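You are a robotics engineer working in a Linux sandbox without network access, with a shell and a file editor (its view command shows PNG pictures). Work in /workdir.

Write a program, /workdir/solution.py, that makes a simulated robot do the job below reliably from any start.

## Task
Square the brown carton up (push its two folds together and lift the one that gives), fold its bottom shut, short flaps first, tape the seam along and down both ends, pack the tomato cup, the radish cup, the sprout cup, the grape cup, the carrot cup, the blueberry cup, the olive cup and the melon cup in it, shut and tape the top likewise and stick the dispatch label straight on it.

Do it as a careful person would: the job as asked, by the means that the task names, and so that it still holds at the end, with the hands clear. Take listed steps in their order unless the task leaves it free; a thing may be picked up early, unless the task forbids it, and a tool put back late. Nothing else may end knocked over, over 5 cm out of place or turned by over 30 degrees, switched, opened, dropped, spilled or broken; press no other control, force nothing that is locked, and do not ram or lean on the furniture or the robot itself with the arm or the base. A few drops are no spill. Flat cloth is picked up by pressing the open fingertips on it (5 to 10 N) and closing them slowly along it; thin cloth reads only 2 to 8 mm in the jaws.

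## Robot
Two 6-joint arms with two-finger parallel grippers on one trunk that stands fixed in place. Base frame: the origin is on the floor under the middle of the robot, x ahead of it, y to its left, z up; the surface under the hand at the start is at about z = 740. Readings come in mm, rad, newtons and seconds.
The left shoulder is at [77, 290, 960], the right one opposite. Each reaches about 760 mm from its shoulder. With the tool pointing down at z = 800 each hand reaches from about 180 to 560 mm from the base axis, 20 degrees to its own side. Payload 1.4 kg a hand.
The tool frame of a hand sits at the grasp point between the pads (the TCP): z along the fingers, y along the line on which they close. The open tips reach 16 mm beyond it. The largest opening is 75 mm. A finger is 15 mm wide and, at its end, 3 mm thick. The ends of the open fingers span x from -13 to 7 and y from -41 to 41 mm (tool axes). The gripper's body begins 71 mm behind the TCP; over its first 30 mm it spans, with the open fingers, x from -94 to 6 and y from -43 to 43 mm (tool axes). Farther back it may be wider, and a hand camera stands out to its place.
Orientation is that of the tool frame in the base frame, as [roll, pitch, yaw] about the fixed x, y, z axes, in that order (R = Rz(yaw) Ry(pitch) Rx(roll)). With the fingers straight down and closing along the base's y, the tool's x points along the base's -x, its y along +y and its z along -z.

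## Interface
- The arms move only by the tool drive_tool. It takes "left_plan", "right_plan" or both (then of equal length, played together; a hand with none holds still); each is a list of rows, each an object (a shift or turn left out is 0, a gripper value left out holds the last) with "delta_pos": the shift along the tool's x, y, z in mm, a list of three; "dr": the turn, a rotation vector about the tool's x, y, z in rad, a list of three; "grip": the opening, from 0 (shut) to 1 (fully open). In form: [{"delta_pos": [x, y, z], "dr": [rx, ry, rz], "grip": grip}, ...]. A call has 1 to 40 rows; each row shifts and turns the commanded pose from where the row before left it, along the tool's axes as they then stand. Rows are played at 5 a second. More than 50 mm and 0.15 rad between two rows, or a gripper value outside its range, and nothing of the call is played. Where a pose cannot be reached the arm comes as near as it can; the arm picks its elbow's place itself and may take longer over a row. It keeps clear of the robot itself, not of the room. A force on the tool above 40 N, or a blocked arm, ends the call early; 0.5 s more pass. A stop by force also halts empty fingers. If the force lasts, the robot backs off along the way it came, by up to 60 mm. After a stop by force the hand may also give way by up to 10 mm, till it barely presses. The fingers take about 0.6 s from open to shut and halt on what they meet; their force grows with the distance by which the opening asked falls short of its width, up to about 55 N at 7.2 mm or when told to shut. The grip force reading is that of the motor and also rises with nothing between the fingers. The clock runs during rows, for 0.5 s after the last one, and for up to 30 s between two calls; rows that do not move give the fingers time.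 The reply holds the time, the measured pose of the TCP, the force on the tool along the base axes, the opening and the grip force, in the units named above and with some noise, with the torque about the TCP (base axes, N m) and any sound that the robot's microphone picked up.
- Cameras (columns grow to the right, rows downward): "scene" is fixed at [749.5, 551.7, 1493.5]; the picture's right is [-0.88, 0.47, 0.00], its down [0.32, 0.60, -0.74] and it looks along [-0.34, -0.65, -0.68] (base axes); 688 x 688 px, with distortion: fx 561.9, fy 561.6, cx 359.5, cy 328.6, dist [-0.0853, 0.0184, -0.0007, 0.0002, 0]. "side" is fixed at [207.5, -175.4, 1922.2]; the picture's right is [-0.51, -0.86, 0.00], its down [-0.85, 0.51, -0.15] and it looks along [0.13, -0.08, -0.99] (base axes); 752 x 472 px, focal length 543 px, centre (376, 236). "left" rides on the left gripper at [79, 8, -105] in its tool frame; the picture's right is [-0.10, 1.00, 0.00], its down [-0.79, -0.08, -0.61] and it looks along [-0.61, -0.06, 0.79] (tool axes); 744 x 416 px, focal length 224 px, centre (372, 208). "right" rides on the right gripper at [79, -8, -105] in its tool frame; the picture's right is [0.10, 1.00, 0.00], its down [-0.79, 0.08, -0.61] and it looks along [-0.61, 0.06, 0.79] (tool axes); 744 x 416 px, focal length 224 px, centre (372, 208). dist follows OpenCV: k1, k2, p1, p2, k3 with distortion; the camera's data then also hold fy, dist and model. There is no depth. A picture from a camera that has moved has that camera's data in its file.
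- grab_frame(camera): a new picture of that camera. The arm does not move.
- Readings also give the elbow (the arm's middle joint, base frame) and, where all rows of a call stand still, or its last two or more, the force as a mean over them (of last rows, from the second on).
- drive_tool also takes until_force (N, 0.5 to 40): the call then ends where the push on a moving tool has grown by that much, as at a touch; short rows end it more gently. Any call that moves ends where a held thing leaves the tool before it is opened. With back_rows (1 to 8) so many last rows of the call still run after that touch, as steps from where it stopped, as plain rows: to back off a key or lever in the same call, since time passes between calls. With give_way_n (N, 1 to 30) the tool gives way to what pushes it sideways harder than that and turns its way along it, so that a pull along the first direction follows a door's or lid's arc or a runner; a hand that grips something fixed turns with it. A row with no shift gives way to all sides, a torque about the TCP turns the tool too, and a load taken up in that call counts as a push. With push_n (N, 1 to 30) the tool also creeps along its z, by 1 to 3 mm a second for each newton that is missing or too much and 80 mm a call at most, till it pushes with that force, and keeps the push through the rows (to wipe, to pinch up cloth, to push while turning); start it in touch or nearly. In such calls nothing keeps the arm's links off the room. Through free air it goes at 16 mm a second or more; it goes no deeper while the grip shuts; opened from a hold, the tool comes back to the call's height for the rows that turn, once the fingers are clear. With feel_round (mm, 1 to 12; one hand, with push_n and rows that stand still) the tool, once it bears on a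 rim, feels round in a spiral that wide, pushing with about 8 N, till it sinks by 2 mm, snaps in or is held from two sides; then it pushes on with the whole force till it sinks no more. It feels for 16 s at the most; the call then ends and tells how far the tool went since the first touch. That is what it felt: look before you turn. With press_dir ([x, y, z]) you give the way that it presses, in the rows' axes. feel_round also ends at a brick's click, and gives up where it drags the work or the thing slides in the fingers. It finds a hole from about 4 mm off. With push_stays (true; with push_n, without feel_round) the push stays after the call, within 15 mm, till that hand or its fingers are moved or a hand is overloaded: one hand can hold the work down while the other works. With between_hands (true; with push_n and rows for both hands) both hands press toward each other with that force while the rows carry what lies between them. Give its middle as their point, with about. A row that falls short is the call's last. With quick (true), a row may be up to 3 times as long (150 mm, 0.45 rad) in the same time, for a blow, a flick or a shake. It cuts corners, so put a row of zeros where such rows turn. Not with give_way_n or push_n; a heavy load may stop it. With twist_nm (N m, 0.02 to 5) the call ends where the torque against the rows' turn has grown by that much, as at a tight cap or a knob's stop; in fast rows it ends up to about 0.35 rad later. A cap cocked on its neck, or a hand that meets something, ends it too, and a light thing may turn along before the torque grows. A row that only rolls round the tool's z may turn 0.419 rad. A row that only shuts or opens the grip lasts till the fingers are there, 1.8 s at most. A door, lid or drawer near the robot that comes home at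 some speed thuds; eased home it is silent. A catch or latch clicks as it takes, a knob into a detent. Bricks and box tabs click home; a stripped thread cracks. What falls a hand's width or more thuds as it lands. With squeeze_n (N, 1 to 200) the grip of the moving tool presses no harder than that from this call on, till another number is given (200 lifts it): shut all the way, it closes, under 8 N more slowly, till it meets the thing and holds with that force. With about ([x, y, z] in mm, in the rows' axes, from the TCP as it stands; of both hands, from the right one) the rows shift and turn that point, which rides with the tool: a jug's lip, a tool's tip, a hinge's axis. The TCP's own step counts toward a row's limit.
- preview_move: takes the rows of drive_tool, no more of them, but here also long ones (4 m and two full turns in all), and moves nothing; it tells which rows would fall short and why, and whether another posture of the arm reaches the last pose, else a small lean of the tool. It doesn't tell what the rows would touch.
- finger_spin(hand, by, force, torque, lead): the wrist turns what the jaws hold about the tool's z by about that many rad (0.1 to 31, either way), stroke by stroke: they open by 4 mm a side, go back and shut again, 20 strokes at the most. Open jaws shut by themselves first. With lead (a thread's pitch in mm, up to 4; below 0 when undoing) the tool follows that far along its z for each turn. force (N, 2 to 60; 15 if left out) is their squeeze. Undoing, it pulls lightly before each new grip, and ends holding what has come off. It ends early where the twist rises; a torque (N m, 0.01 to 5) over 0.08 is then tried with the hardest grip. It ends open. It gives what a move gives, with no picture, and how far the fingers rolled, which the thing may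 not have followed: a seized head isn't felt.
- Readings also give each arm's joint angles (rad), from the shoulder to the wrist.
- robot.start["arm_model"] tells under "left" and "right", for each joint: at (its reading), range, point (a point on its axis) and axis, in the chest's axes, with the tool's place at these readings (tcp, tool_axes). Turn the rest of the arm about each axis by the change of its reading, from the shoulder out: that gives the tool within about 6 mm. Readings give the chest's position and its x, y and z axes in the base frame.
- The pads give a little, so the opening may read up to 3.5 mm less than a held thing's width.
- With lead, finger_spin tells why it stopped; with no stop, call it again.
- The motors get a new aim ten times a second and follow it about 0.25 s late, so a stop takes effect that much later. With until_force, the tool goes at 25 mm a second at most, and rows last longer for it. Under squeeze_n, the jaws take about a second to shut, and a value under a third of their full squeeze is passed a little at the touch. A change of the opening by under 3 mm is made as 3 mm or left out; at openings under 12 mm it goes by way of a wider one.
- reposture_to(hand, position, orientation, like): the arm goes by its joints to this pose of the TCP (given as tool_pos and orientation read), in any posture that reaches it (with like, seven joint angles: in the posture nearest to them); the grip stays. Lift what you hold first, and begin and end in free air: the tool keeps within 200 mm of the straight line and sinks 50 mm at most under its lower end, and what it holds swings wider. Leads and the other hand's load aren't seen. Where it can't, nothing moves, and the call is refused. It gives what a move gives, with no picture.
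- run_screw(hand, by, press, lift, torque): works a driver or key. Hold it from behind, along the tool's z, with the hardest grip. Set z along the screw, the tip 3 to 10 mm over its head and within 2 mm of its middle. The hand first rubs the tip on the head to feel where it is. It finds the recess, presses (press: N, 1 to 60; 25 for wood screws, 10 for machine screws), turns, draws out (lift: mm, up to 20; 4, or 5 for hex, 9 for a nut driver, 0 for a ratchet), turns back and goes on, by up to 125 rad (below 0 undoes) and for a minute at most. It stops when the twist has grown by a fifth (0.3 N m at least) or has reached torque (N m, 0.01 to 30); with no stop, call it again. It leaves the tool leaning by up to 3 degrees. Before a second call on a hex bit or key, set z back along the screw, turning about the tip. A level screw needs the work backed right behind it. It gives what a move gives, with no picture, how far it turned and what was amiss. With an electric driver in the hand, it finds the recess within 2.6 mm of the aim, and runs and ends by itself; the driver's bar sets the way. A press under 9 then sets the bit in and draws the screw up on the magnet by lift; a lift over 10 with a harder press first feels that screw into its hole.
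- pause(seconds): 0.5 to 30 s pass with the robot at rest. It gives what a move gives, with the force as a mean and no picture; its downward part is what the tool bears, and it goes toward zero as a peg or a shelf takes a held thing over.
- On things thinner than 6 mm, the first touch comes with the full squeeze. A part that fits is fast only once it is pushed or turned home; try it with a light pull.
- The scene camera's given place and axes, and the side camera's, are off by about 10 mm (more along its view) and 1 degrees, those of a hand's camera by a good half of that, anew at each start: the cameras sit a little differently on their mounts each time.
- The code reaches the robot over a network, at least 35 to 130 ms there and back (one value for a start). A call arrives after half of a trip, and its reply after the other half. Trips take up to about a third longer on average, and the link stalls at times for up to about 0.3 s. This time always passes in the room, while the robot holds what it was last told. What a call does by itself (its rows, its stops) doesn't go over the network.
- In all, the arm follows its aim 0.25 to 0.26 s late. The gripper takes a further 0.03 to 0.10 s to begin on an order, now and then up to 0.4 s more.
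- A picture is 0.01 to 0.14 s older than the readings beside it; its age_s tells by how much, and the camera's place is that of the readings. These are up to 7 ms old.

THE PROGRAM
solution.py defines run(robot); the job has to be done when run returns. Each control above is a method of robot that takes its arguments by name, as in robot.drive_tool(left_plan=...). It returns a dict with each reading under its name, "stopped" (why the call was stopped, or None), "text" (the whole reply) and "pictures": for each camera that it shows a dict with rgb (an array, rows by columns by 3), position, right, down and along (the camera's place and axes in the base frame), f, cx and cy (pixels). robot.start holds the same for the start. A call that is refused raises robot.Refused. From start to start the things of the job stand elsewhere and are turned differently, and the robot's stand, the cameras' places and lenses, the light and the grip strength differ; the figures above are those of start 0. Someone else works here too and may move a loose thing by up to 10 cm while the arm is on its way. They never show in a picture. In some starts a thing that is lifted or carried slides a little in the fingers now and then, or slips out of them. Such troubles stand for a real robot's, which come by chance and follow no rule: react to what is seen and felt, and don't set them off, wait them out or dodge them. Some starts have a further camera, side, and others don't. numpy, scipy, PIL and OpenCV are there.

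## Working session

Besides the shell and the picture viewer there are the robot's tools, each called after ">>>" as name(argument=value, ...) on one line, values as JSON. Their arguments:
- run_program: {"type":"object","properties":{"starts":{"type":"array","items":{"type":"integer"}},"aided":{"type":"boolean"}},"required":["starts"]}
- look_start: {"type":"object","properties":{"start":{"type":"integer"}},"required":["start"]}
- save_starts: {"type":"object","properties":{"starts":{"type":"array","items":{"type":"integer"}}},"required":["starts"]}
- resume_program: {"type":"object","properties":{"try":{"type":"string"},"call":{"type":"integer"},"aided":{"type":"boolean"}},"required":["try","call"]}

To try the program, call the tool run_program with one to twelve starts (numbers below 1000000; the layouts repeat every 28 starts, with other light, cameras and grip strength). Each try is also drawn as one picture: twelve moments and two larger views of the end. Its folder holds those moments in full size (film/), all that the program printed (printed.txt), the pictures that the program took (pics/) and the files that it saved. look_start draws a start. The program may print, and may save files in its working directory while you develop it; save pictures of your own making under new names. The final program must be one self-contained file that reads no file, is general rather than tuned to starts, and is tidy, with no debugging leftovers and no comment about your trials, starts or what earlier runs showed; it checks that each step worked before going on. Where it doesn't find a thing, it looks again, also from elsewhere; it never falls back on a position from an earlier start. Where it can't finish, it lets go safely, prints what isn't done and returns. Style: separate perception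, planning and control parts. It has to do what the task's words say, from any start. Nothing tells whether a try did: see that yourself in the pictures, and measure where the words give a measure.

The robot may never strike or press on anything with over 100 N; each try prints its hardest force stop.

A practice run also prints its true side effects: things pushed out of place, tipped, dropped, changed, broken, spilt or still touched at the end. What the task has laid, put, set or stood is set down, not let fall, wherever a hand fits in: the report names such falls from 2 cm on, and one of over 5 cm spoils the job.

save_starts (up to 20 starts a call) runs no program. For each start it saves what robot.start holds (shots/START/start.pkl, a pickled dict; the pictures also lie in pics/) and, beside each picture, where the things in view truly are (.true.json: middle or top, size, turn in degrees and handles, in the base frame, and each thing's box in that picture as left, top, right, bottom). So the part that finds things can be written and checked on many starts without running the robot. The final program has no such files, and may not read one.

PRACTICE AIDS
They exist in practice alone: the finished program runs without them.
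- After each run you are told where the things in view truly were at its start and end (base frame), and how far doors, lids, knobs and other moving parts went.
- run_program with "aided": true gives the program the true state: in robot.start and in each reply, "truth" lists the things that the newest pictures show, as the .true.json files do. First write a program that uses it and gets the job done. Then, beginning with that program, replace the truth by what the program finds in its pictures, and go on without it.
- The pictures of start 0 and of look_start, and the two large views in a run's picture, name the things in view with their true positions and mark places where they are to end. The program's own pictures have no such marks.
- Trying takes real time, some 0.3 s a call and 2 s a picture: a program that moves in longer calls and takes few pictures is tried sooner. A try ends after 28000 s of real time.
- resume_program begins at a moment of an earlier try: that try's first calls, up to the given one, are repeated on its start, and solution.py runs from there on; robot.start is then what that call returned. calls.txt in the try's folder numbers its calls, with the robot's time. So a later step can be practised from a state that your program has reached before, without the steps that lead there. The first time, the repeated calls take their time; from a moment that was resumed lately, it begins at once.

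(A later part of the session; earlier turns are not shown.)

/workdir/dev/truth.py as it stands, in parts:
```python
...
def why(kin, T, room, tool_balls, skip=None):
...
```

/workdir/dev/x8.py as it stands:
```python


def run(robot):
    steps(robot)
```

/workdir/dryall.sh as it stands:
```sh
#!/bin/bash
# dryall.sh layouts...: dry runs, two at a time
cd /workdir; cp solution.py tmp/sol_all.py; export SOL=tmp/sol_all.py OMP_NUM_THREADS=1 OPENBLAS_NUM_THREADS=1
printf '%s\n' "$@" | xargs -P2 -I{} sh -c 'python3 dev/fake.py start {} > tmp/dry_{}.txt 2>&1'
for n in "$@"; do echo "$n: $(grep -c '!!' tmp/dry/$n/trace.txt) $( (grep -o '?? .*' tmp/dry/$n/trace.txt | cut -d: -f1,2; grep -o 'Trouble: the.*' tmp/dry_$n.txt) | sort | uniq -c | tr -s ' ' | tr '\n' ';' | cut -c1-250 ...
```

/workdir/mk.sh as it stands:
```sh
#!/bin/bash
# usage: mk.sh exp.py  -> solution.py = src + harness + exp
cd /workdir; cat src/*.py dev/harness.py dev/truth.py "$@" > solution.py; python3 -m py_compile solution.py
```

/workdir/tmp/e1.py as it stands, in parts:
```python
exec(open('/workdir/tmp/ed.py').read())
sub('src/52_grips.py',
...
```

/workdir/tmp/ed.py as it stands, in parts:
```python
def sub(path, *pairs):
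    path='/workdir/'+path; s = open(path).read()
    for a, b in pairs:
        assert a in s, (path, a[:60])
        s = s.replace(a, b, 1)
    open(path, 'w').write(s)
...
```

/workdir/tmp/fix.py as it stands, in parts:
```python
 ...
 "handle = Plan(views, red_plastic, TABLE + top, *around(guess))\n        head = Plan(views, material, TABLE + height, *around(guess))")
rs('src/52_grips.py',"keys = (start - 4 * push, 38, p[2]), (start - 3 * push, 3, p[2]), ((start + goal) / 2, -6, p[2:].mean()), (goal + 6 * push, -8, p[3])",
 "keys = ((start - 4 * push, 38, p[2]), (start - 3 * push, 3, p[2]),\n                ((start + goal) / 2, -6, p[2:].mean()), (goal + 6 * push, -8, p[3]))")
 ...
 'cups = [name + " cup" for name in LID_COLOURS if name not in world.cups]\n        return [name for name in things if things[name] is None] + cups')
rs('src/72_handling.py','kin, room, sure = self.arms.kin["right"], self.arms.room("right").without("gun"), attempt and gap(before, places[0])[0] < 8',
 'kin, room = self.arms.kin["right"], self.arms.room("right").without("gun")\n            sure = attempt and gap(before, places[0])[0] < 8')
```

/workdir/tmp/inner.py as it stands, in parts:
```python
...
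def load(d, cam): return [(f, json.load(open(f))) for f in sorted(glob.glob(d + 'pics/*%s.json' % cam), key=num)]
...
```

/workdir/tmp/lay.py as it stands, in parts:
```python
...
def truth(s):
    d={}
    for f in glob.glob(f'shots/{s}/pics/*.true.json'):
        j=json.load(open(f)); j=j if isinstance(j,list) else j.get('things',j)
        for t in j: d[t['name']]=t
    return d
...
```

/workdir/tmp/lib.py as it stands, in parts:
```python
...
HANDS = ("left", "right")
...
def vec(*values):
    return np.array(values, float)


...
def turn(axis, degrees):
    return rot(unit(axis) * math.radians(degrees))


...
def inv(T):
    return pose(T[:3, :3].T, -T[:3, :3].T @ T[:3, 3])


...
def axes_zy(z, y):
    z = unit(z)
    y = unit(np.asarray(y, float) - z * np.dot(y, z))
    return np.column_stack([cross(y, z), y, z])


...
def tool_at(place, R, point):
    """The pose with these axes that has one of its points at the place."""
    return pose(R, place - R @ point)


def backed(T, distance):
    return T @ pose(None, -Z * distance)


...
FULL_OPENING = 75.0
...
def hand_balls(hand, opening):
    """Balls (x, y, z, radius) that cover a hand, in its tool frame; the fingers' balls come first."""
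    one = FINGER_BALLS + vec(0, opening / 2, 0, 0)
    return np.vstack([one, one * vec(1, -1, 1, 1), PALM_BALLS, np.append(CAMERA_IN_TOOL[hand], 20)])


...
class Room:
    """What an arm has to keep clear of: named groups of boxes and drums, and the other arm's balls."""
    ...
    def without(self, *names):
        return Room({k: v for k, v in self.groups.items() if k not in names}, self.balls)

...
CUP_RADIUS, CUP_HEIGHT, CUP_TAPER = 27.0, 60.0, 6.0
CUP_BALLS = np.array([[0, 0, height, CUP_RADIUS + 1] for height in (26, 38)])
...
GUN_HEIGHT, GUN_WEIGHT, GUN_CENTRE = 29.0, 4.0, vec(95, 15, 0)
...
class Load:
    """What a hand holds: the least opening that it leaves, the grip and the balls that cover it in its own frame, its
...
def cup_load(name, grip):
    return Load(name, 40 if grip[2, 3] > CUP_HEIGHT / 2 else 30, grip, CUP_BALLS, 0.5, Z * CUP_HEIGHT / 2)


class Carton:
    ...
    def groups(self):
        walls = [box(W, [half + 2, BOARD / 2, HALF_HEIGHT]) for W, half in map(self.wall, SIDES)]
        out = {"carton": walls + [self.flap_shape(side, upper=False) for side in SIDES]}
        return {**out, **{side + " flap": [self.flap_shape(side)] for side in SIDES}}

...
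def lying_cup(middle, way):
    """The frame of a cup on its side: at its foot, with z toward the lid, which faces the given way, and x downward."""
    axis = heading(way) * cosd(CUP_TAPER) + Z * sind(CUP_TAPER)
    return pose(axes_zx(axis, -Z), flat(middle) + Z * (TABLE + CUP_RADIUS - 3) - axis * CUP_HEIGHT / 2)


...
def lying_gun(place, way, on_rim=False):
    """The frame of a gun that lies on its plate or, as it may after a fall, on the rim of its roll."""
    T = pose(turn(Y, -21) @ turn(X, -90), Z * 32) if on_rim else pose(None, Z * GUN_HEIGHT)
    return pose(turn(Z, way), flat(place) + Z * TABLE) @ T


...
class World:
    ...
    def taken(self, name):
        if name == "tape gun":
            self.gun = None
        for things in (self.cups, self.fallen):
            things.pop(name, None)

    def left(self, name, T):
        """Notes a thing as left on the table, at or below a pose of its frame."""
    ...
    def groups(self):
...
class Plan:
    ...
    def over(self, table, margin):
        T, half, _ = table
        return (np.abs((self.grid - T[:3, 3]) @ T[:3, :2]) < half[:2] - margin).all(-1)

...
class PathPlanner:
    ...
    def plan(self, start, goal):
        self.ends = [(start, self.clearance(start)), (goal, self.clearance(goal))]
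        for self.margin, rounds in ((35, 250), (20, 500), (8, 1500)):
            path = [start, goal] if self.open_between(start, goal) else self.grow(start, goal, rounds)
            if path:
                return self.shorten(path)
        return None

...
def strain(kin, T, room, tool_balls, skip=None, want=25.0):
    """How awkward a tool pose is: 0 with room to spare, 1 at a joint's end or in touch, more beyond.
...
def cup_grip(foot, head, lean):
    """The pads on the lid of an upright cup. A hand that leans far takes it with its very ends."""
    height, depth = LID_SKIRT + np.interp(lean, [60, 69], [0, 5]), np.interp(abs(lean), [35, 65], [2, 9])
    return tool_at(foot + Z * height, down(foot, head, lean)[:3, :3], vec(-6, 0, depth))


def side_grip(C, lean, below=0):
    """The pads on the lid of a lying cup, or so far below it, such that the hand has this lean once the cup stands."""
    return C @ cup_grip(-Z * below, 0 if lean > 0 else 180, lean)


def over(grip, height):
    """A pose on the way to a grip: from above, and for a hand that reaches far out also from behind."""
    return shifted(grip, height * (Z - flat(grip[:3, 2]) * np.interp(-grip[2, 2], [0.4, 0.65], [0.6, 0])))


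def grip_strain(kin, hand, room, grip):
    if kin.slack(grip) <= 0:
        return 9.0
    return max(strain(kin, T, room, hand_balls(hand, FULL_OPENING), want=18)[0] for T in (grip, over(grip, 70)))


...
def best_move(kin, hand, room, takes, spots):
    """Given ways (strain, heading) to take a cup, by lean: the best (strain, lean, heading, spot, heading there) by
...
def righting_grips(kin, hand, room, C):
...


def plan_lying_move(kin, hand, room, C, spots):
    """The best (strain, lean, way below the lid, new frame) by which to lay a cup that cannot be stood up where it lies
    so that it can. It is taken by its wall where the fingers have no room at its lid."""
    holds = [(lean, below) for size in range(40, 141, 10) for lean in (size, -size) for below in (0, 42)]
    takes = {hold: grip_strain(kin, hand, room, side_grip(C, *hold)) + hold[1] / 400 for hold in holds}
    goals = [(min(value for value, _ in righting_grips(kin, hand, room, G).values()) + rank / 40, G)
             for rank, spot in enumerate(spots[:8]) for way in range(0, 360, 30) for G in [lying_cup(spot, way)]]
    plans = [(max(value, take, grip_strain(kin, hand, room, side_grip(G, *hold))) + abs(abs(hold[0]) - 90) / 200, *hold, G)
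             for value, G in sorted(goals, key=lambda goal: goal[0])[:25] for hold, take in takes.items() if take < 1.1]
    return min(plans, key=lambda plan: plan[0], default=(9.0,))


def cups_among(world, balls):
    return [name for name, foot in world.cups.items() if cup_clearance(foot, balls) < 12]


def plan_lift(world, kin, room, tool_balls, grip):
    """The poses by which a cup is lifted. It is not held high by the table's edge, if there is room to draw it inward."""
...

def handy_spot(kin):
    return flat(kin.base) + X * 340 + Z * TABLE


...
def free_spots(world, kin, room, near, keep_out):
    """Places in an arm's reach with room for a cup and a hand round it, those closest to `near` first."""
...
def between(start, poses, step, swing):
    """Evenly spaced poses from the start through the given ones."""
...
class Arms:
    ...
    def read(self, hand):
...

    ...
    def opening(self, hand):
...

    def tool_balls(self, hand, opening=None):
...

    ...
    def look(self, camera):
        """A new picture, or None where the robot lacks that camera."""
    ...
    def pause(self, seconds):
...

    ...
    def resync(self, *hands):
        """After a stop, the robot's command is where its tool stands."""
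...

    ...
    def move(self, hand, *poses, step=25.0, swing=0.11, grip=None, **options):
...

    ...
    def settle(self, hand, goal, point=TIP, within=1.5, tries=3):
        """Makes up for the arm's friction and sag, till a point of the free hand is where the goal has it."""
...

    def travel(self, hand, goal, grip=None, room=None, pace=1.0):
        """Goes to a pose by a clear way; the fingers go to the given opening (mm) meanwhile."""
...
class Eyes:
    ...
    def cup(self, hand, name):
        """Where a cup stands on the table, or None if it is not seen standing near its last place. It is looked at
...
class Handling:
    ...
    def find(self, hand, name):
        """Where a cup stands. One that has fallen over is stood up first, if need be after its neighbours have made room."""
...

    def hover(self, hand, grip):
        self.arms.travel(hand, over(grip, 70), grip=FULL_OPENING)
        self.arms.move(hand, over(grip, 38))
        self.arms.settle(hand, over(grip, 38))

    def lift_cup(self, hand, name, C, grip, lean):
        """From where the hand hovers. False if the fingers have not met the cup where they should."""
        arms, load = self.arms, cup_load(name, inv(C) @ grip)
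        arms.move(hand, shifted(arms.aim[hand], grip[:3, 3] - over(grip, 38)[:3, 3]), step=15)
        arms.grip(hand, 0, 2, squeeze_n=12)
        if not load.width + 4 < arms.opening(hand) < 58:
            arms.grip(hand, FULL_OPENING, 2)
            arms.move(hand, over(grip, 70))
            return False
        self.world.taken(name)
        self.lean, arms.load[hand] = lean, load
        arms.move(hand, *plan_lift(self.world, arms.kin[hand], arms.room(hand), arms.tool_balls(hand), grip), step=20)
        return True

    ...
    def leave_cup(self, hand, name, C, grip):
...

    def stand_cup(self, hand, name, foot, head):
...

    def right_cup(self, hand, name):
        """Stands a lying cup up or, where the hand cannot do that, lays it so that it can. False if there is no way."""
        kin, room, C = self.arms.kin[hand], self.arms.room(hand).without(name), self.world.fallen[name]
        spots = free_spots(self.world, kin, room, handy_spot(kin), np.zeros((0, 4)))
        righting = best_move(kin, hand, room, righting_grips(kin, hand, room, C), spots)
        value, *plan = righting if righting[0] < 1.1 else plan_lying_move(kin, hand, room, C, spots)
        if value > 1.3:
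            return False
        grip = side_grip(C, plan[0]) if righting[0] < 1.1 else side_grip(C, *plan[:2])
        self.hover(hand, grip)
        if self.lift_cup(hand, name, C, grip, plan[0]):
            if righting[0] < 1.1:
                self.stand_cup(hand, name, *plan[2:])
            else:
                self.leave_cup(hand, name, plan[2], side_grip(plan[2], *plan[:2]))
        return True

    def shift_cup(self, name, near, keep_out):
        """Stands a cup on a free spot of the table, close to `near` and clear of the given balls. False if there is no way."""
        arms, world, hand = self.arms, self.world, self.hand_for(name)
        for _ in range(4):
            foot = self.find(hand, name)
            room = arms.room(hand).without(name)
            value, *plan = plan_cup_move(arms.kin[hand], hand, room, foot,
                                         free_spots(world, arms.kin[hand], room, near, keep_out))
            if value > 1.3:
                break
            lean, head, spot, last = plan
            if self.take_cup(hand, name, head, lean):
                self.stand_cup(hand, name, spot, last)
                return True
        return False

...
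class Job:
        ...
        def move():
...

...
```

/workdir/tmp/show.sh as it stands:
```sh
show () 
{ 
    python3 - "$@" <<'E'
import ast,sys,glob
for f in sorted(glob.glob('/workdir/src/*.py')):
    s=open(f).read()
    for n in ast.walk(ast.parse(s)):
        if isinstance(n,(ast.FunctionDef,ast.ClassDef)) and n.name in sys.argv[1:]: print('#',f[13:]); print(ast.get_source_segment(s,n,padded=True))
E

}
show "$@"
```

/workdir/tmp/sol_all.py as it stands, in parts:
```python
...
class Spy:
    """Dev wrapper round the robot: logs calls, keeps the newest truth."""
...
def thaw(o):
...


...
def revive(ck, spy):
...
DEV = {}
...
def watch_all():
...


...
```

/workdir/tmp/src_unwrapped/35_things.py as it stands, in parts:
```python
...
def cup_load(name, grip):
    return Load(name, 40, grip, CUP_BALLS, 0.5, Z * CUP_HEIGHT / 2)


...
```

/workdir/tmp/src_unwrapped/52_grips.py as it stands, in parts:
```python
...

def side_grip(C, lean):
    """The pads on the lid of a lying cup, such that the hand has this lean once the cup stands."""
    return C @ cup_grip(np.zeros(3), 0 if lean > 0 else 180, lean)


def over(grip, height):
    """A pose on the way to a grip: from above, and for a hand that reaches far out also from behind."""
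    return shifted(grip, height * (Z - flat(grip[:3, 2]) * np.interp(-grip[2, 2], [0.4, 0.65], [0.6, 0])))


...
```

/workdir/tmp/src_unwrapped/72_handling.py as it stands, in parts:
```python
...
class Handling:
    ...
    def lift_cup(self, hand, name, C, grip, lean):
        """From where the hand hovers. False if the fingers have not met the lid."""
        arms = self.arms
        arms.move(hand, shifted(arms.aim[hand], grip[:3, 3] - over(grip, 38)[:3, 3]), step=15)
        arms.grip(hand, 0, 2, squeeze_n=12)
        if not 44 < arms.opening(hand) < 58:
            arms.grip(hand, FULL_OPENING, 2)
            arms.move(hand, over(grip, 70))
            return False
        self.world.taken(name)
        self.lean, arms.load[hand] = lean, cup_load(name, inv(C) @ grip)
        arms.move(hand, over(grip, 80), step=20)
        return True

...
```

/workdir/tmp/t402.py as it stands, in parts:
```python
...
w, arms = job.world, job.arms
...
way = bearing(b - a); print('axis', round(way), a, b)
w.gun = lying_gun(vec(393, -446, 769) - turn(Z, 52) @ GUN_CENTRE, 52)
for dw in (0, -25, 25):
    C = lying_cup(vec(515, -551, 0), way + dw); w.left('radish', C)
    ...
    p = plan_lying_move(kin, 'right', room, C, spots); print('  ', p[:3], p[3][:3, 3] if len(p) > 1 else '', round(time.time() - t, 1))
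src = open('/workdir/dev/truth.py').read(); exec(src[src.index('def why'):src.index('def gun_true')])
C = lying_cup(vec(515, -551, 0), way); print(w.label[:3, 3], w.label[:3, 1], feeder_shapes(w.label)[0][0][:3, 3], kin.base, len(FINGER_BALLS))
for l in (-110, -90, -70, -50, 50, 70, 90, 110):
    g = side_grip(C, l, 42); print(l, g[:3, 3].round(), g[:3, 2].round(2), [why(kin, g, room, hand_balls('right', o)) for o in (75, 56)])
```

View /workdir/tmp/m.png

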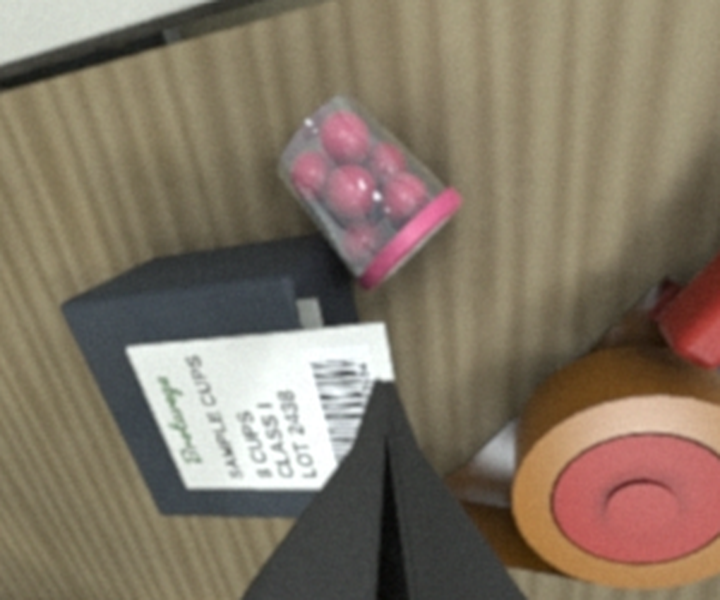

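```bash
cd /workdir && python3 - <<'EOF'
exec(open('/workdir/tmp/ed.py').read())
sub('src/35_things.py', ('''    return Load(name, 40 if grip[2, 3] > CUP_HEIGHT / 2 else 30, grip, CUP_BALLS, 0.5, Z * CUP_HEIGHT / 2)''',
 '''    return Load(name, 40, grip, CUP_BALLS, 0.5, Z * CUP_HEIGHT / 2)'''))
sub('src/52_grips.py', ('''def side_grip(C, lean, below=0):
    """The pads on the lid of a lying cup, or so far below it, such that the hand has this lean once the cup stands."""
    return C @ cup_grip(-Z * below, 0 if lean > 0 else 180, lean)
''', '''def side_grip(C, lean):
    """The pads on the lid of a lying cup, such that the hand has this lean once the cup stands."""
    return C @ cup_grip(np.zeros(3), 0 if lean > 0 else 180, lean)


def end_grip(C, lean, flip):
    """One pad on the lid and one on the foot of a lying cup."""
    return C @ tool_at(Z * CUP_HEIGHT / 2, turn(Z, lean) @ axes_zy(X, Z * flip), vec(-6, 0, 7))
'''), ('''    """The best (strain, lean, way below the lid, new frame) by which to lay a cup that cannot be stood up where it lies
    so that it can. It is taken by its wall where the fingers have no room at its lid."""
    holds = [(lean, below) for size in range(40, 141, 10) for lean in (size, -size) for below in (0, 42)]
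    takes = {hold: grip_strain(kin, hand, room, side_grip(C, *hold)) + hold[1] / 400 for hold in holds}
''', '''    """The best (strain, grip, new frame) by which to lay a cup that cannot be stood up where it lies so that it can.
    Where the fingers have no room beside it, they take it by its ends."""
    grips = [(side_grip(C, lean), abs(size - 90) / 200) for size in range(40, 141, 10) for lean in (size, -size)]
    grips += [(end_grip(C, lean, flip), 0.15 + abs(lean) / 400) for lean in range(-45, 46, 15) for flip in (1, -1)]
    takes = [(grip_strain(kin, hand, room, grip), grip, cost) for grip, cost in grips]
'''), ('''    plans = [(max(value, take, grip_strain(kin, hand, room, side_grip(G, *hold))) + abs(abs(hold[0]) - 90) / 200, *hold, G)
             for value, G in sorted(goals, key=lambda goal: goal[0])[:25] for hold, take in takes.items() if take < 1.1]
''', '''    plans = [(max(value, take, grip_strain(kin, hand, room, G @ inv(C) @ grip)) + cost, grip, G)
             for value, G in sorted(goals, key=lambda goal: goal[0])[:25] for take, grip, cost in takes if take < 1]
'''))
sub('src/72_handling.py', ('''        arms, load = self.arms, cup_load(name, inv(C) @ grip)
''', '''        arms, width = self.arms, CUP_HEIGHT if abs(C[:3, 2] @ grip[:3, 1]) > 0.7 else 2 * CUP_RADIUS
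'''), ('''        if not load.width + 4 < arms.opening(hand) < 58:''', '''        if not width - 10 < arms.opening(hand) < width + 4:'''),
('''        self.lean, arms.load[hand] = lean, load''', '''        self.lean, arms.load[hand] = lean, cup_load(name, inv(C) @ grip)'''))
between('src/72_handling.py', '        righting = best_move(kin, hand, room, righting_grips', '    def shift_cup(', '''        value, *plan = best_move(kin, hand, room, righting_grips(kin, hand, room, C), spots)
        if value < 1.1:
            lean, _, spot, head = plan
            self.hover(hand, side_grip(C, lean))
            if self.lift_cup(hand, name, C, side_grip(C, lean), lean):
                self.stand_cup(hand, name, spot, head)
            return True
        value, *plan = plan_lying_move(kin, hand, room, C, spots)
        if value > 1.3:
            return False
        grip, G = plan
        self.hover(hand, grip)
        if self.lift_cup(hand, name, C, grip, 90):
            self.leave_cup(hand, name, G, G @ inv(C) @ grip)
        return True

''')
EOF
sed -n '/def right_cup/,/def shift_cup/p' src/72_handling.py | head -30; cat src/*.py > tmp/lib.py; python3 - <<'EOF'
s = open('/workdir/tmp/t402.py').read()
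s = s[:s.index('for dw in')] + '''
src = open('/workdir/dev/truth.py').read(); exec(src[src.index('def why'):src.index('def gun_true')])
for dw in (0, -15, 15):
    C = lying_cup(vec(515, -551, 0), way + dw); w.left('radish', C)
    kin, room = arms.kin['right'], Room(w.groups()).without('radish')
    spots = free_spots(w, kin, room, handy_spot(kin), np.zeros((0, 4)))
    p = plan_lying_move(kin, 'right', room, C, spots); print(dw, p[0], (p[1][:3, 2], p[2][:3, 3]) if len(p) > 1 else '')
C = lying_cup(vec(515, -551, 0), way)
for l in range(-45, 46, 15):
    print(l, end_grip(C, l, 1)[:3, 2].round(2), [(why(kin, end_grip(C, l, f), room, hand_balls('right', 75)), why(kin, over(end_grip(C, l, f), 70), room, hand_balls('right', 75))) for f in (1, -1)])
'''
open('/workdir/tmp/t402.py', 'w').write(s)
EOF
python3 tmp/t402.py
```

```text
    def right_cup(self, hand, name):
        """Stands a lying cup up or, where the hand cannot do that, lays it so that it can. False if there is no way."""
        kin, room, C = self.arms.kin[hand], self.arms.room(hand).without(name), self.world.fallen[name]
        spots = free_spots(self.world, kin, room, handy_spot(kin), np.zeros((0, 4)))
        value, *plan = best_move(kin, hand, room, righting_grips(kin, hand, room, C), spots)
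        if value < 1.1:
            lean, _, spot, head = plan
            self.hover(hand, side_grip(C, lean))
            if self.lift_cup(hand, name, C, side_grip(C, lean), lean):
                self.stand_cup(hand, name, spot, head)
            return True
        value, *plan = plan_lying_move(kin, hand, room, C, spots)
        if value > 1.3:
            return False
        grip, G = plan
        self.hover(hand, grip)
        if self.lift_cup(hand, name, C, grip, 90):
            self.leave_cup(hand, name, G, G @ inv(C) @ grip)
        return True

    def shift_cup(self, name, near, keep_out):
axis 131 [ 527.7  -569.04  764.  ] [ 491.92 -527.46  764.  ]
0 0.5446427221080898 (array([ 0.32,  0.39, -0.86]), array([ 349.16, -314.92,  760.86]))
-15 1.0183040750106662 (array([ 0.61,  0.37, -0.7 ]), array([ 360.08, -325.84,  760.86]))
15 9.0 
-45 [ 0.49  0.52 -0.7 ] [('j2 0.49 table/b11 10', 'j3 0.33 feeder/b0 17'), ('j5 0.38 table/b10 -3', 'j5 0.38 feeder/b11 18')]
-30 [ 0.32  0.39 -0.86] [('j2 0.30 feeder/b6 1', 'j2 0.03 feeder/b0 18'), ('j5 0.33 table/b0 13', 'j3 0.28 feeder/b11 17')]
-15 [ 0.13  0.25 -0.96] [('unreachable', 'unreachable'), ('j5 0.27 table/b0 11', 'j3 0.08 feeder/b11 17')]
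0 [-0.07  0.08 -0.99] [('unreachable', 'unreachable'), ('unreachable', 'unreachable')]
15 [-0.26 -0.09 -0.96] [('unreachable', 'unreachable'), ('unreachable', 'unreachable')]
30 [-0.44 -0.26 -0.86] [('unreachable', 'unreachable'), ('unreachable', 'unreachable')]
45 [-0.58 -0.41 -0.7 ] [('unreachable', 'unreachable'), ('unreachable', 'unreachable')]
```

```bash
cd /workdir && CK=$(ls -t runs/1[34]*/ck_*_turn_over.pkl | head -1); echo $CK; cat > dev/x26.py <<EOF


def run(robot):
    spy = Spy(robot)
    job = revive(pickle.load(open("/workdir/runs/154_start402/ck_58_survey.pkl", "rb")), spy); spy.arms = job.arms
    DEV.update(spy=spy, job=job, done="x"); watch_all()
    arms, w = job.arms, job.world
    arms.pause(0.5); arms.resync(*HANDS)
    w.carton = thaw(pickle.load(open("/workdir/$CK", "rb"))["job"])["world"].carton
    w.gun = lying_gun(vec(393, -446, 769) - turn(Z, 52) @ GUN_CENTRE, 52)
    w.packed.append("tomato"); w.cups["tomato"] = vec(461, 111, 747)
    w.left("radish", lying_cup(vec(515, -551, 0), 131))
    try:
        print("stands at", job.handling.find("right", "radish"))
    except Exception:
        print("".join(traceback.format_exc().splitlines(True)[-7:]))
    arms.look("scene"); arms.look("right")
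EOF
./mk.sh dev/x26.py
```

```text
runs/144_start369/ck_426_turn_over.pkl
```

>>> resume_program(try="153_start402", call=457, aided=true)

```text
start 402: the program ran to its end; ended at 982 s after 18 calls; force stops 1, the hardest at 43 N; side effects: cup label is still touched; picture: runs/155_start402/film.png
truly, at the start (base frame, mm): brown carton middle [485.0, 65.0, 742.0], turned -90.0 degrees; tomato cup middle [374.0, 297.0, 770.0], turned 28.0 degrees; brown carton inside top [443.0, 65.0, 828.0], turned -90.0 degrees; radish cup middle [534.0, -580.0, 770.0], turned 1.0 degrees; sprout cup middle [373.0, 399.0, 770.0], turned 3.0 degrees; grape cup middle [672.0, 159.0, 770.0], turned 95.0 degrees; carrot cup middle [452.0, 387.0, 770.0], turned 155.0 degrees; blueberry cup middle [649.0, 358.0, 770.0], turned -7.0 degrees; olive cup middle [700.0, 28.0, 770.0], turned -163.0 degrees; melon cup middle [806.0, 327.0, 770.0], turned -148.0 degrees; dispatch label middle [560.0, -475.0, 815.0], turned -90.0 degrees; brown carton back bottom flap middle [394.0, -105.0, 752.0], turned to 0.0 degrees (shut 90.0, open 0.0); brown carton back wall middle [485.0, -105.0, 752.0], turned to 178.0 degrees (shut 90.0, open 0.0); brown carton front bottom flap middle [394.0, 65.0, 742.0], turned to 0.0 degrees (shut 90.0, open 0.0); brown carton left bottom flap middle [398.0, 105.0, 749.0], turned to 0.0 degrees (shut 90.0, open 0.0); brown carton back top flap middle [576.0, -105.0, 752.0], turned to 0.0 degrees (shut 90.0, open 0.0)
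truly, at the end (base frame, mm): brown carton middle [307.0, 42.0, 790.0], turned 84.0 degrees; tomato cup middle [461.0, 111.0, 777.0], turned -51.0 degrees; brown carton inside top [394.0, 33.0, 748.0], turned 84.0 degrees; radish cup middle [515.0, -551.0, 764.0], turned 33.0 degrees; sprout cup middle [373.0, 399.0, 770.0], turned 3.0 degrees; grape cup middle [672.0, 159.0, 770.0], turned 95.0 degrees; carrot cup middle [452.0, 387.0, 770.0], turned 155.0 degrees; blueberry cup middle [649.0, 358.0, 770.0], turned -7.0 degrees; olive cup middle [700.0, 28.0, 770.0], turned -163.0 degrees; melon cup middle [806.0, 327.0, 770.0], turned -148.0 degrees; dispatch label middle [560.0, -475.0, 815.0], turned -90.0 degrees; label feeder middle [586.0, -475.0, 777.0], turned -90.0 degrees; red tape gun middle [393.0, -446.0, 769.0], turned 52.0 degrees; lost property tub middle [535.0, -915.0, 762.0], turned -90.0 degrees; key fob middle [355.0, -895.0, 748.0], turned -78.0 degrees
truly, parts that move: brown carton back bottom flap turns from 90 (shut) to 0 (open) degrees: 0 at the start, -8 to 90.5 on the way, 90.2 at the end; brown carton back wall turns from 90 (shut) to 0 (open) degrees: 178 at the start, 45 to 178 on the way, 88.1 at the end; brown carton front bottom flap turns from 90 (shut) to 0 (open) degrees: 0 at the start, -5.2 to 90.5 on the way, 90.2 at the end; brown carton left bottom flap turns from 90 (shut) to 0 (open) degrees: 0 at the start, 0 to 159.1 on the way, 93.1 at the end; brown carton back top flap turns from 90 (shut) to 0 (open) degrees: 0 at the start, -4.8 to 8.8 on the way, 0.8 at the end; brown carton left wall turns from 90 (shut) to 0 (open) degrees: 2 at the start, 2 to 119.6 on the way, 91.9 at the end; brown carton left top flap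 turns from 90 (shut) to 0 (open) degrees: 0 at the start, 0 to 2.8 on the way, 0.9 at the end; brown carton front top flap turns from 90 (shut) to 0 (open) degrees: 0 at the start, 0 to 8.4 on the way, 1.2 at the end
 74 981.4 lift_cup:2674     stopped in row 3 (right hand): the force on the tool passed 
    ~~~~~~~~~^^^^^^^^^^^^^^^^^^^^^^^^^^^^^^^^^^^^^^^^^^^^^^^^^^^^^^^^^^^^^^^^^^^^^^^^^^^^^
  File "solution.py", line 2294, in move
    self.follow({hand: between(self.aim[hand], poses, step, swing)}, {hand: grip}, **options)
    ~~~~~~~~~~~^^^^^^^^^^^^^^^^^^^^^^^^^^^^^^^^^^^^^^^^^^^^^^^^^^^^^^^^^^^^^^^^^^^^^^^^^^^^^^
  File "solution.py", line 2291, in follow
    raise Trouble(why.split(";")[0])
<run_path>.Trouble: stopped in row 3 (right hand): the force on the tool passed its limit at 43 N (the readings are from after the stop)
```

```bash
cd /workdir && cut -c1-140 runs/155_start402/trace.txt | tail -24; python3 - <<'EOF'
import glob
from PIL import Image
fs = sorted(glob.glob('/workdir/runs/155_start402/pics/*right.png'), key=lambda f:int(f.split('/')[-1].split('_')[0]))
m = Image.new('RGB', (744 + 416, 416)); m.paste(Image.open(fs[-1]).convert('RGB'), (0, 0))
f = sorted(glob.glob('/workdir/runs/155_start402/pics/*scene.png'), key=lambda f:int(f.split('/')[-1].split('_')[0]))[-1]
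m.paste(Image.open(f).convert('RGB').resize((416, 416)), (744, 0)); m.save('/workdir/tmp/m.png')
EOF
bash tmp/show.sh find_lying_cup
```

```text
 60 957.4 hand_view:2402   R[ 444 -568  958] e[-1  0  3] a0 F[-6  6 -2] o0.0 
 61 958.2 anchor right
 62 958.2 look right  ([307.0, 42.0, 790.0], 84.0, 90)
      find_lids 
 63 964.8 hand_view:2402   R[ 491 -446  999] e[ 0  0 -1] a1 F[-3  0 -3] o0.0 
 64 964.8 look right ltf=0 lw=91 ([307.0, 42.0, 790.0], 84.0, 90)
      find_lids 
 65 966.8 hand_view:2402   R[ 469 -519  962] e[-1  0  2] a1 F[-4  2  0] o0.0 
 66 966.8 look right ltf=0 ([307.0, 42.0, 790.0], 84.0, 90)
 67 968.5 hand_view:2402   R[ 487 -512  894] e[-1  0  2] a0 F[0 0 2] o0.0 
 68 968.5 look right ltf=0 ([307.0, 42.0, 790.0], 84.0, 90)
 69 976.7 hover:2667       R[ 518 -550  843] e[ 0 -1  0] a0 F[-7  7  1] o74.9 
 70 977.7 hover:2668       R[ 517 -549  819] e[-1  0  8] a1 F[-2 -2  8] o74.9 
 71 978.5 hover:2669       R[ 517 -548  817] e[-1  1 13] a2 F[-9 -2 12] o74.9 
 72 979.3 hover:2669       R[ 517 -548  816] e[-1  3 18] a3 F[-10  -3  14] o74.9 
 73 980.1 hover:2669       R[ 517 -548  815] e[-2  4 21] a5 F[-12  -1  16] o74.9 
 74 981.4 lift_cup:2674    R[ 516 -541  814] e[-3 11 58] a13 F[-4  0  6] o74.9 stopped in row 3 (right hand): the force on the tool passed i
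 75 981.4 look scene  ([307.0, 42.0, 790.0], 84.0, 90)
 76 981.4 look right  ([307.0, 42.0, 790.0], 84.0, 90)
# 40_views.py
def find_lying_cup(view, name, guess, reach):
    """The frame of a cup that lies on its side near a guess, or None. Its lid's skirt shows as a band of full colour,
    next to which the cup's contents show through its hazy wall."""
    green = np.clip(cv2.GaussianBlur(view.rgb[..., 1], (0, 0), 0.7), 0, 255)
    looks = np.dstack([view.hues(), 0.5 * np.log((green + 3) / (cv2.medianBlur(green.astype(np.uint8), 121) + 3.0))])

    def likeness(haze):
        colour = vec(*LID_COLOURS[name]) * (1 - haze) + 0.52 * haze
        mark = np.append(np.log(colour[::2] / colour[1]) - TABLE_HUES, 0.5 * math.log(colour[1] / 0.5))
        return ramp(np.linalg.norm(looks - mark, axis=2), 0.1 + 0.3 * norm(mark), 0.04 + 0.16 * norm(mark)).astype(np.float32)

    skirt, body = np.maximum(likeness(-0.15), likeness(0.12)), np.max([likeness(haze) for haze in (0.4, 0.6, 0.8, 0.95)], axis=0)
    bare = ramp(np.linalg.norm(looks[..., :2], axis=2), 0.2, 0.08).astype(np.float32)

    def scores(middle, way, shifts):
        C = lying_cup(middle, way)
        facing = bearing(apply(inv(C), view.eye))
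        band = [heading(facing + aside) * CUP_RADIUS + Z * (CUP_HEIGHT - 3) for aside in range(-70, 71, 14)]
        inside, beside = ([heading(facing + 90) * aside + Z * up for aside in asides for up in (6, 18, 30)]
                          for asides in ((-14, -5, 5, 14), (-32, 32)))
        means = [view.at(view.project(apply(C, points) + shifts[:, None]), image).mean(1)
                 for points, image in ((band, skirt), (inside, body), (beside, bare))]
        return means[0] * (0.15 + 0.85 * means[1]) * (0.4 + 0.6 * means[2])

    middle, way = guess, 0
    for far, step, turns in ((reach, 4.0, np.arange(0, 360, 15)), (9, 1.5, np.arange(-24, 25, 3))):
        shifts = plane_grid((-far, -far), (far + 1, far + 1), step, 0).reshape(-1, 3)
        table = np.array([scores(middle, way + turned, shifts) for turned in turns])
        weights = np.maximum(table - table.max() * (1 if far == reach else 0.85) + 1e-6, 0)
        middle, way = middle + weights.sum(0) @ shifts / weights.sum(), way + weights.sum(1) @ turns / weights.sum()
    return lying_cup(middle, way) if table.max() > 0.35 else None
```

View /workdir/tmp/m.png

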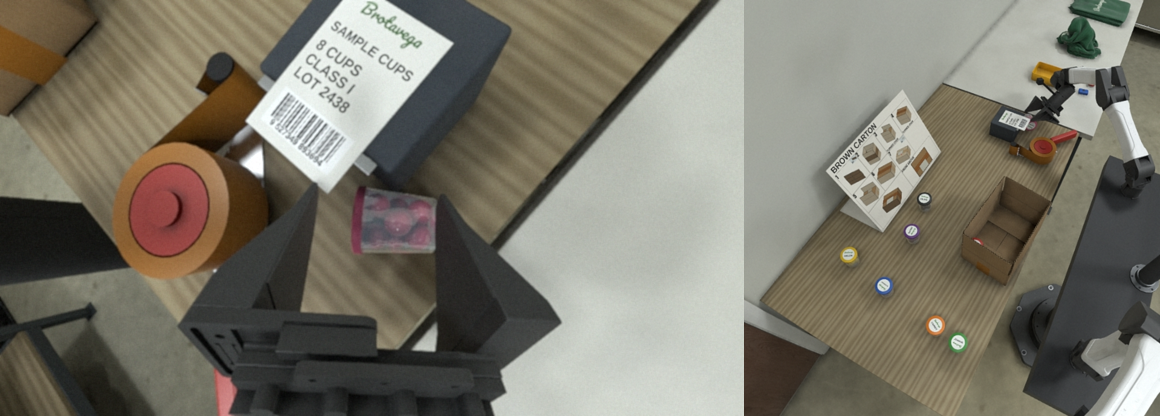

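```bash
cd /workdir && python3 - <<'EOF'
exec(open('/workdir/tmp/ed.py').read())
between('src/52_grips.py', 'def plan_lying_move(', 'def handy_spot(', None) if False else None
s = open('src/52_grips.py').read()
a = s.index('def plan_lying_move('); b = s.index('\n\n\n', a)
s = s[:a] + '''def plan_lying_move(kin, hand, room, C, spots):
    """The best (strain, grip, way in, new frame) by which to lay a cup that cannot be stood up where it lies so that it
    can. Where the fingers have no room beside it, they come along their own length and take it by its ends."""
    def lengthwise(grip):
        return max(strain(kin, backed(grip, back), room, hand_balls(hand, FULL_OPENING), want=18)[0] for back in range(0, 81, 10))

    takes = [(grip_strain(kin, hand, room, grip), grip, over, abs(size - 90) / 200)
             for size in range(40, 141, 10) for grip in (side_grip(C, size), side_grip(C, -size))]
    takes += [(lengthwise(grip), grip, backed, 0.25)
              for lean in range(-48, 49, 8) for grip in (end_grip(C, lean, 1), end_grip(C, lean, -1))]
    goals = [(min(value for value, _ in righting_grips(kin, hand, room, G).values()) + rank / 40, G)
             for rank, spot in enumerate(spots[:8]) for way in range(0, 360, 30) for G in [lying_cup(spot, way)]]
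    plans = [(max(value, take, grip_strain(kin, hand, room, G @ inv(C) @ grip)) + cost, grip, way, G)
             for value, G in sorted(goals, key=lambda goal: goal[0])[:25] for take, grip, way, cost in takes if take < 1]
    return min(plans, key=lambda plan: plan[0], default=(9.0,))''' + s[b:]
open('src/52_grips.py', 'w').write(s)
sub('src/72_handling.py', ('''    def hover(self, hand, grip):
        self.arms.travel(hand, over(grip, 70), grip=FULL_OPENING)
        self.arms.move(hand, over(grip, 38))
        self.arms.settle(hand, over(grip, 38))

    def lift_cup(self, hand, name, C, grip, lean):''', '''    def hover(self, hand, grip, way=over):
        self.arms.travel(hand, way(grip, 70), grip=FULL_OPENING)
        self.arms.move(hand, way(grip, 38))
        self.arms.settle(hand, way(grip, 38))

    def lift_cup(self, hand, name, C, grip, lean, way=over):'''),
('''grip[:3, 3] - over(grip, 38)[:3, 3]), step=15)''', '''grip[:3, 3] - way(grip, 38)[:3, 3]), step=15)'''),
('''            arms.move(hand, over(grip, 70))
            return False
        self.world.taken(name)''', '''            arms.move(hand, way(grip, 70))
            return False
        self.world.taken(name)'''),
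('''        arms.move(hand, *plan_lift(self.world, arms.kin[hand], arms.room(hand), arms.tool_balls(hand), grip), step=20)
''', '''        if way is over:
            arms.move(hand, *plan_lift(self.world, arms.kin[hand], arms.room(hand), arms.tool_balls(hand), grip), step=20)
        else:
            arms.move(hand, way(grip, 80), step=12)
'''),
('''        grip, G = plan
        self.hover(hand, grip)
        if self.lift_cup(hand, name, C, grip, 90):''', '''        grip, way, G = plan
        self.hover(hand, grip, way)
        if self.lift_cup(hand, name, C, grip, 90, way):'''))
EOF
cat src/*.py > tmp/lib.py; sed -i 's/(p\[1\]\[:3, 2\], p\[2\]\[:3, 3\])/(p[1][:3, 2], p[2].__name__, p[3][:3, 3])/' tmp/t402.py; python3 tmp/t402.py | head -4; ./mk.sh dev/x26.py
```

```text
axis 131 [ 527.7  -569.04  764.  ] [ 491.92 -527.46  764.  ]
0 0.6848209129831677 (array([ 0.34,  0.41, -0.84]), 'backed', array([ 349.16, -314.92,  760.86]))
-15 0.9286657305890273 (array([ 0.64,  0.39, -0.67]), 'backed', array([ 360.08, -325.84,  760.86]))
15 9.0 
```

>>> resume_program(try="153_start402", call=457, aided=true)

```text
start 402: the program ran to its end; ended at 1026 s after 43 calls; force stops 0; side effects: none; picture: runs/156_start402/film.png
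truly, at the start (base frame, mm): brown carton middle [485.0, 65.0, 742.0], turned -90.0 degrees; tomato cup middle [374.0, 297.0, 770.0], turned 28.0 degrees; brown carton inside top [443.0, 65.0, 828.0], turned -90.0 degrees; radish cup middle [534.0, -580.0, 770.0], turned 1.0 degrees; sprout cup middle [373.0, 399.0, 770.0], turned 3.0 degrees; grape cup middle [672.0, 159.0, 770.0], turned 95.0 degrees; carrot cup middle [452.0, 387.0, 770.0], turned 155.0 degrees; blueberry cup middle [649.0, 358.0, 770.0], turned -7.0 degrees; olive cup middle [700.0, 28.0, 770.0], turned -163.0 degrees; melon cup middle [806.0, 327.0, 770.0], turned -148.0 degrees; dispatch label middle [560.0, -475.0, 815.0], turned -90.0 degrees; brown carton back bottom flap middle [394.0, -105.0, 752.0], turned to 0.0 degrees (shut 90.0, open 0.0); brown carton back wall middle [485.0, -105.0, 752.0], turned to 178.0 degrees (shut 90.0, open 0.0); brown carton front bottom flap middle [394.0, 65.0, 742.0], turned to 0.0 degrees (shut 90.0, open 0.0); brown carton left bottom flap middle [398.0, 105.0, 749.0], turned to 0.0 degrees (shut 90.0, open 0.0); brown carton back top flap middle [576.0, -105.0, 752.0], turned to 0.0 degrees (shut 90.0, open 0.0)
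truly, at the end (base frame, mm): brown carton middle [307.0, 42.0, 790.0], turned 84.0 degrees; tomato cup middle [461.0, 111.0, 777.0], turned -51.0 degrees; brown carton inside top [394.0, 33.0, 748.0], turned 84.0 degrees; radish cup middle [377.0, -300.0, 770.0], turned -171.0 degrees; sprout cup middle [373.0, 399.0, 770.0], turned 3.0 degrees; grape cup middle [672.0, 159.0, 770.0], turned 95.0 degrees; carrot cup middle [452.0, 387.0, 770.0], turned 155.0 degrees; blueberry cup middle [649.0, 358.0, 770.0], turned -7.0 degrees; olive cup middle [700.0, 28.0, 770.0], turned -163.0 degrees; melon cup middle [806.0, 327.0, 770.0], turned -148.0 degrees; dispatch label middle [560.0, -475.0, 815.0], turned -90.0 degrees; brown carton left top flap middle [379.0, -96.0, 877.0], turned to 0.9 degrees (shut 90.0, open 0.0); brown carton left wall middle [379.0, -96.0, 790.0], turned to 91.9 degrees (shut 90.0, open 0.0); red tape gun middle [393.0, -446.0, 769.0], turned 52.0 degrees; brown carton left bottom flap middle [386.0, -54.0, 748.0], turned to 93.1 degrees (shut 90.0, open 0.0); brown carton front top flap middle [308.0, 42.0, 881.0], turned to 1.2 degrees (shut 90.0, open 0.0)
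truly, parts that move: brown carton back bottom flap turns from 90 (shut) to 0 (open) degrees: 0 at the start, 0 to 90.2 on the way, 90.2 at the end; brown carton back wall turns from 90 (shut) to 0 (open) degrees: 178 at the start, 88.1 to 178 on the way, 88.1 at the end; brown carton front bottom flap turns from 90 (shut) to 0 (open) degrees: 0 at the start, 0 to 0 on the way, 0 at the end; brown carton left bottom flap turns from 90 (shut) to 0 (open) degrees: 0 at the start, 0 to 93.1 on the way, 93.1 at the end; brown carton back top flap turns from 90 (shut) to 0 (open) degrees: 0 at the start, 0 to 0.8 on the way, 0.8 at the end; brown carton left top flap turns from 90 (shut) to 0 (open) degrees: 0.9 at the start, 0.9 to 0.9 on the way, 0.9 at the end; brown carton left wall turns from 90 (shut) to 0 (open) degrees: 91.9 at the start, 91.9 to 91.9 on the way, 91.9 at the end; brown carton front top flap turns from 90 (shut) to 0 (open) degrees: 1.2 at the start, 1.2 to 1.2 on the way, 1.2 at the end
stands at [ 376.1 -299.   740. ]
```

```bash
cd /workdir && awk 'length>130 {print FILENAME": "FNR}' src/*.py; python3 -m pyflakes tmp/lib.py 2>/dev/null | head; ./mk.sh dev/x8.py; ./dryall.sh 10 16 2>&1 | tail -4 | cut -c1-200; cat src/*.py > solution.py && cp solution.py tmp/final_v6.py && python3 -m py_compile solution.py && grep -c "truth\|DEV\|open(" solution.py
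```

```text
10: 0   t=1425
16: 0   t=1429
0
```

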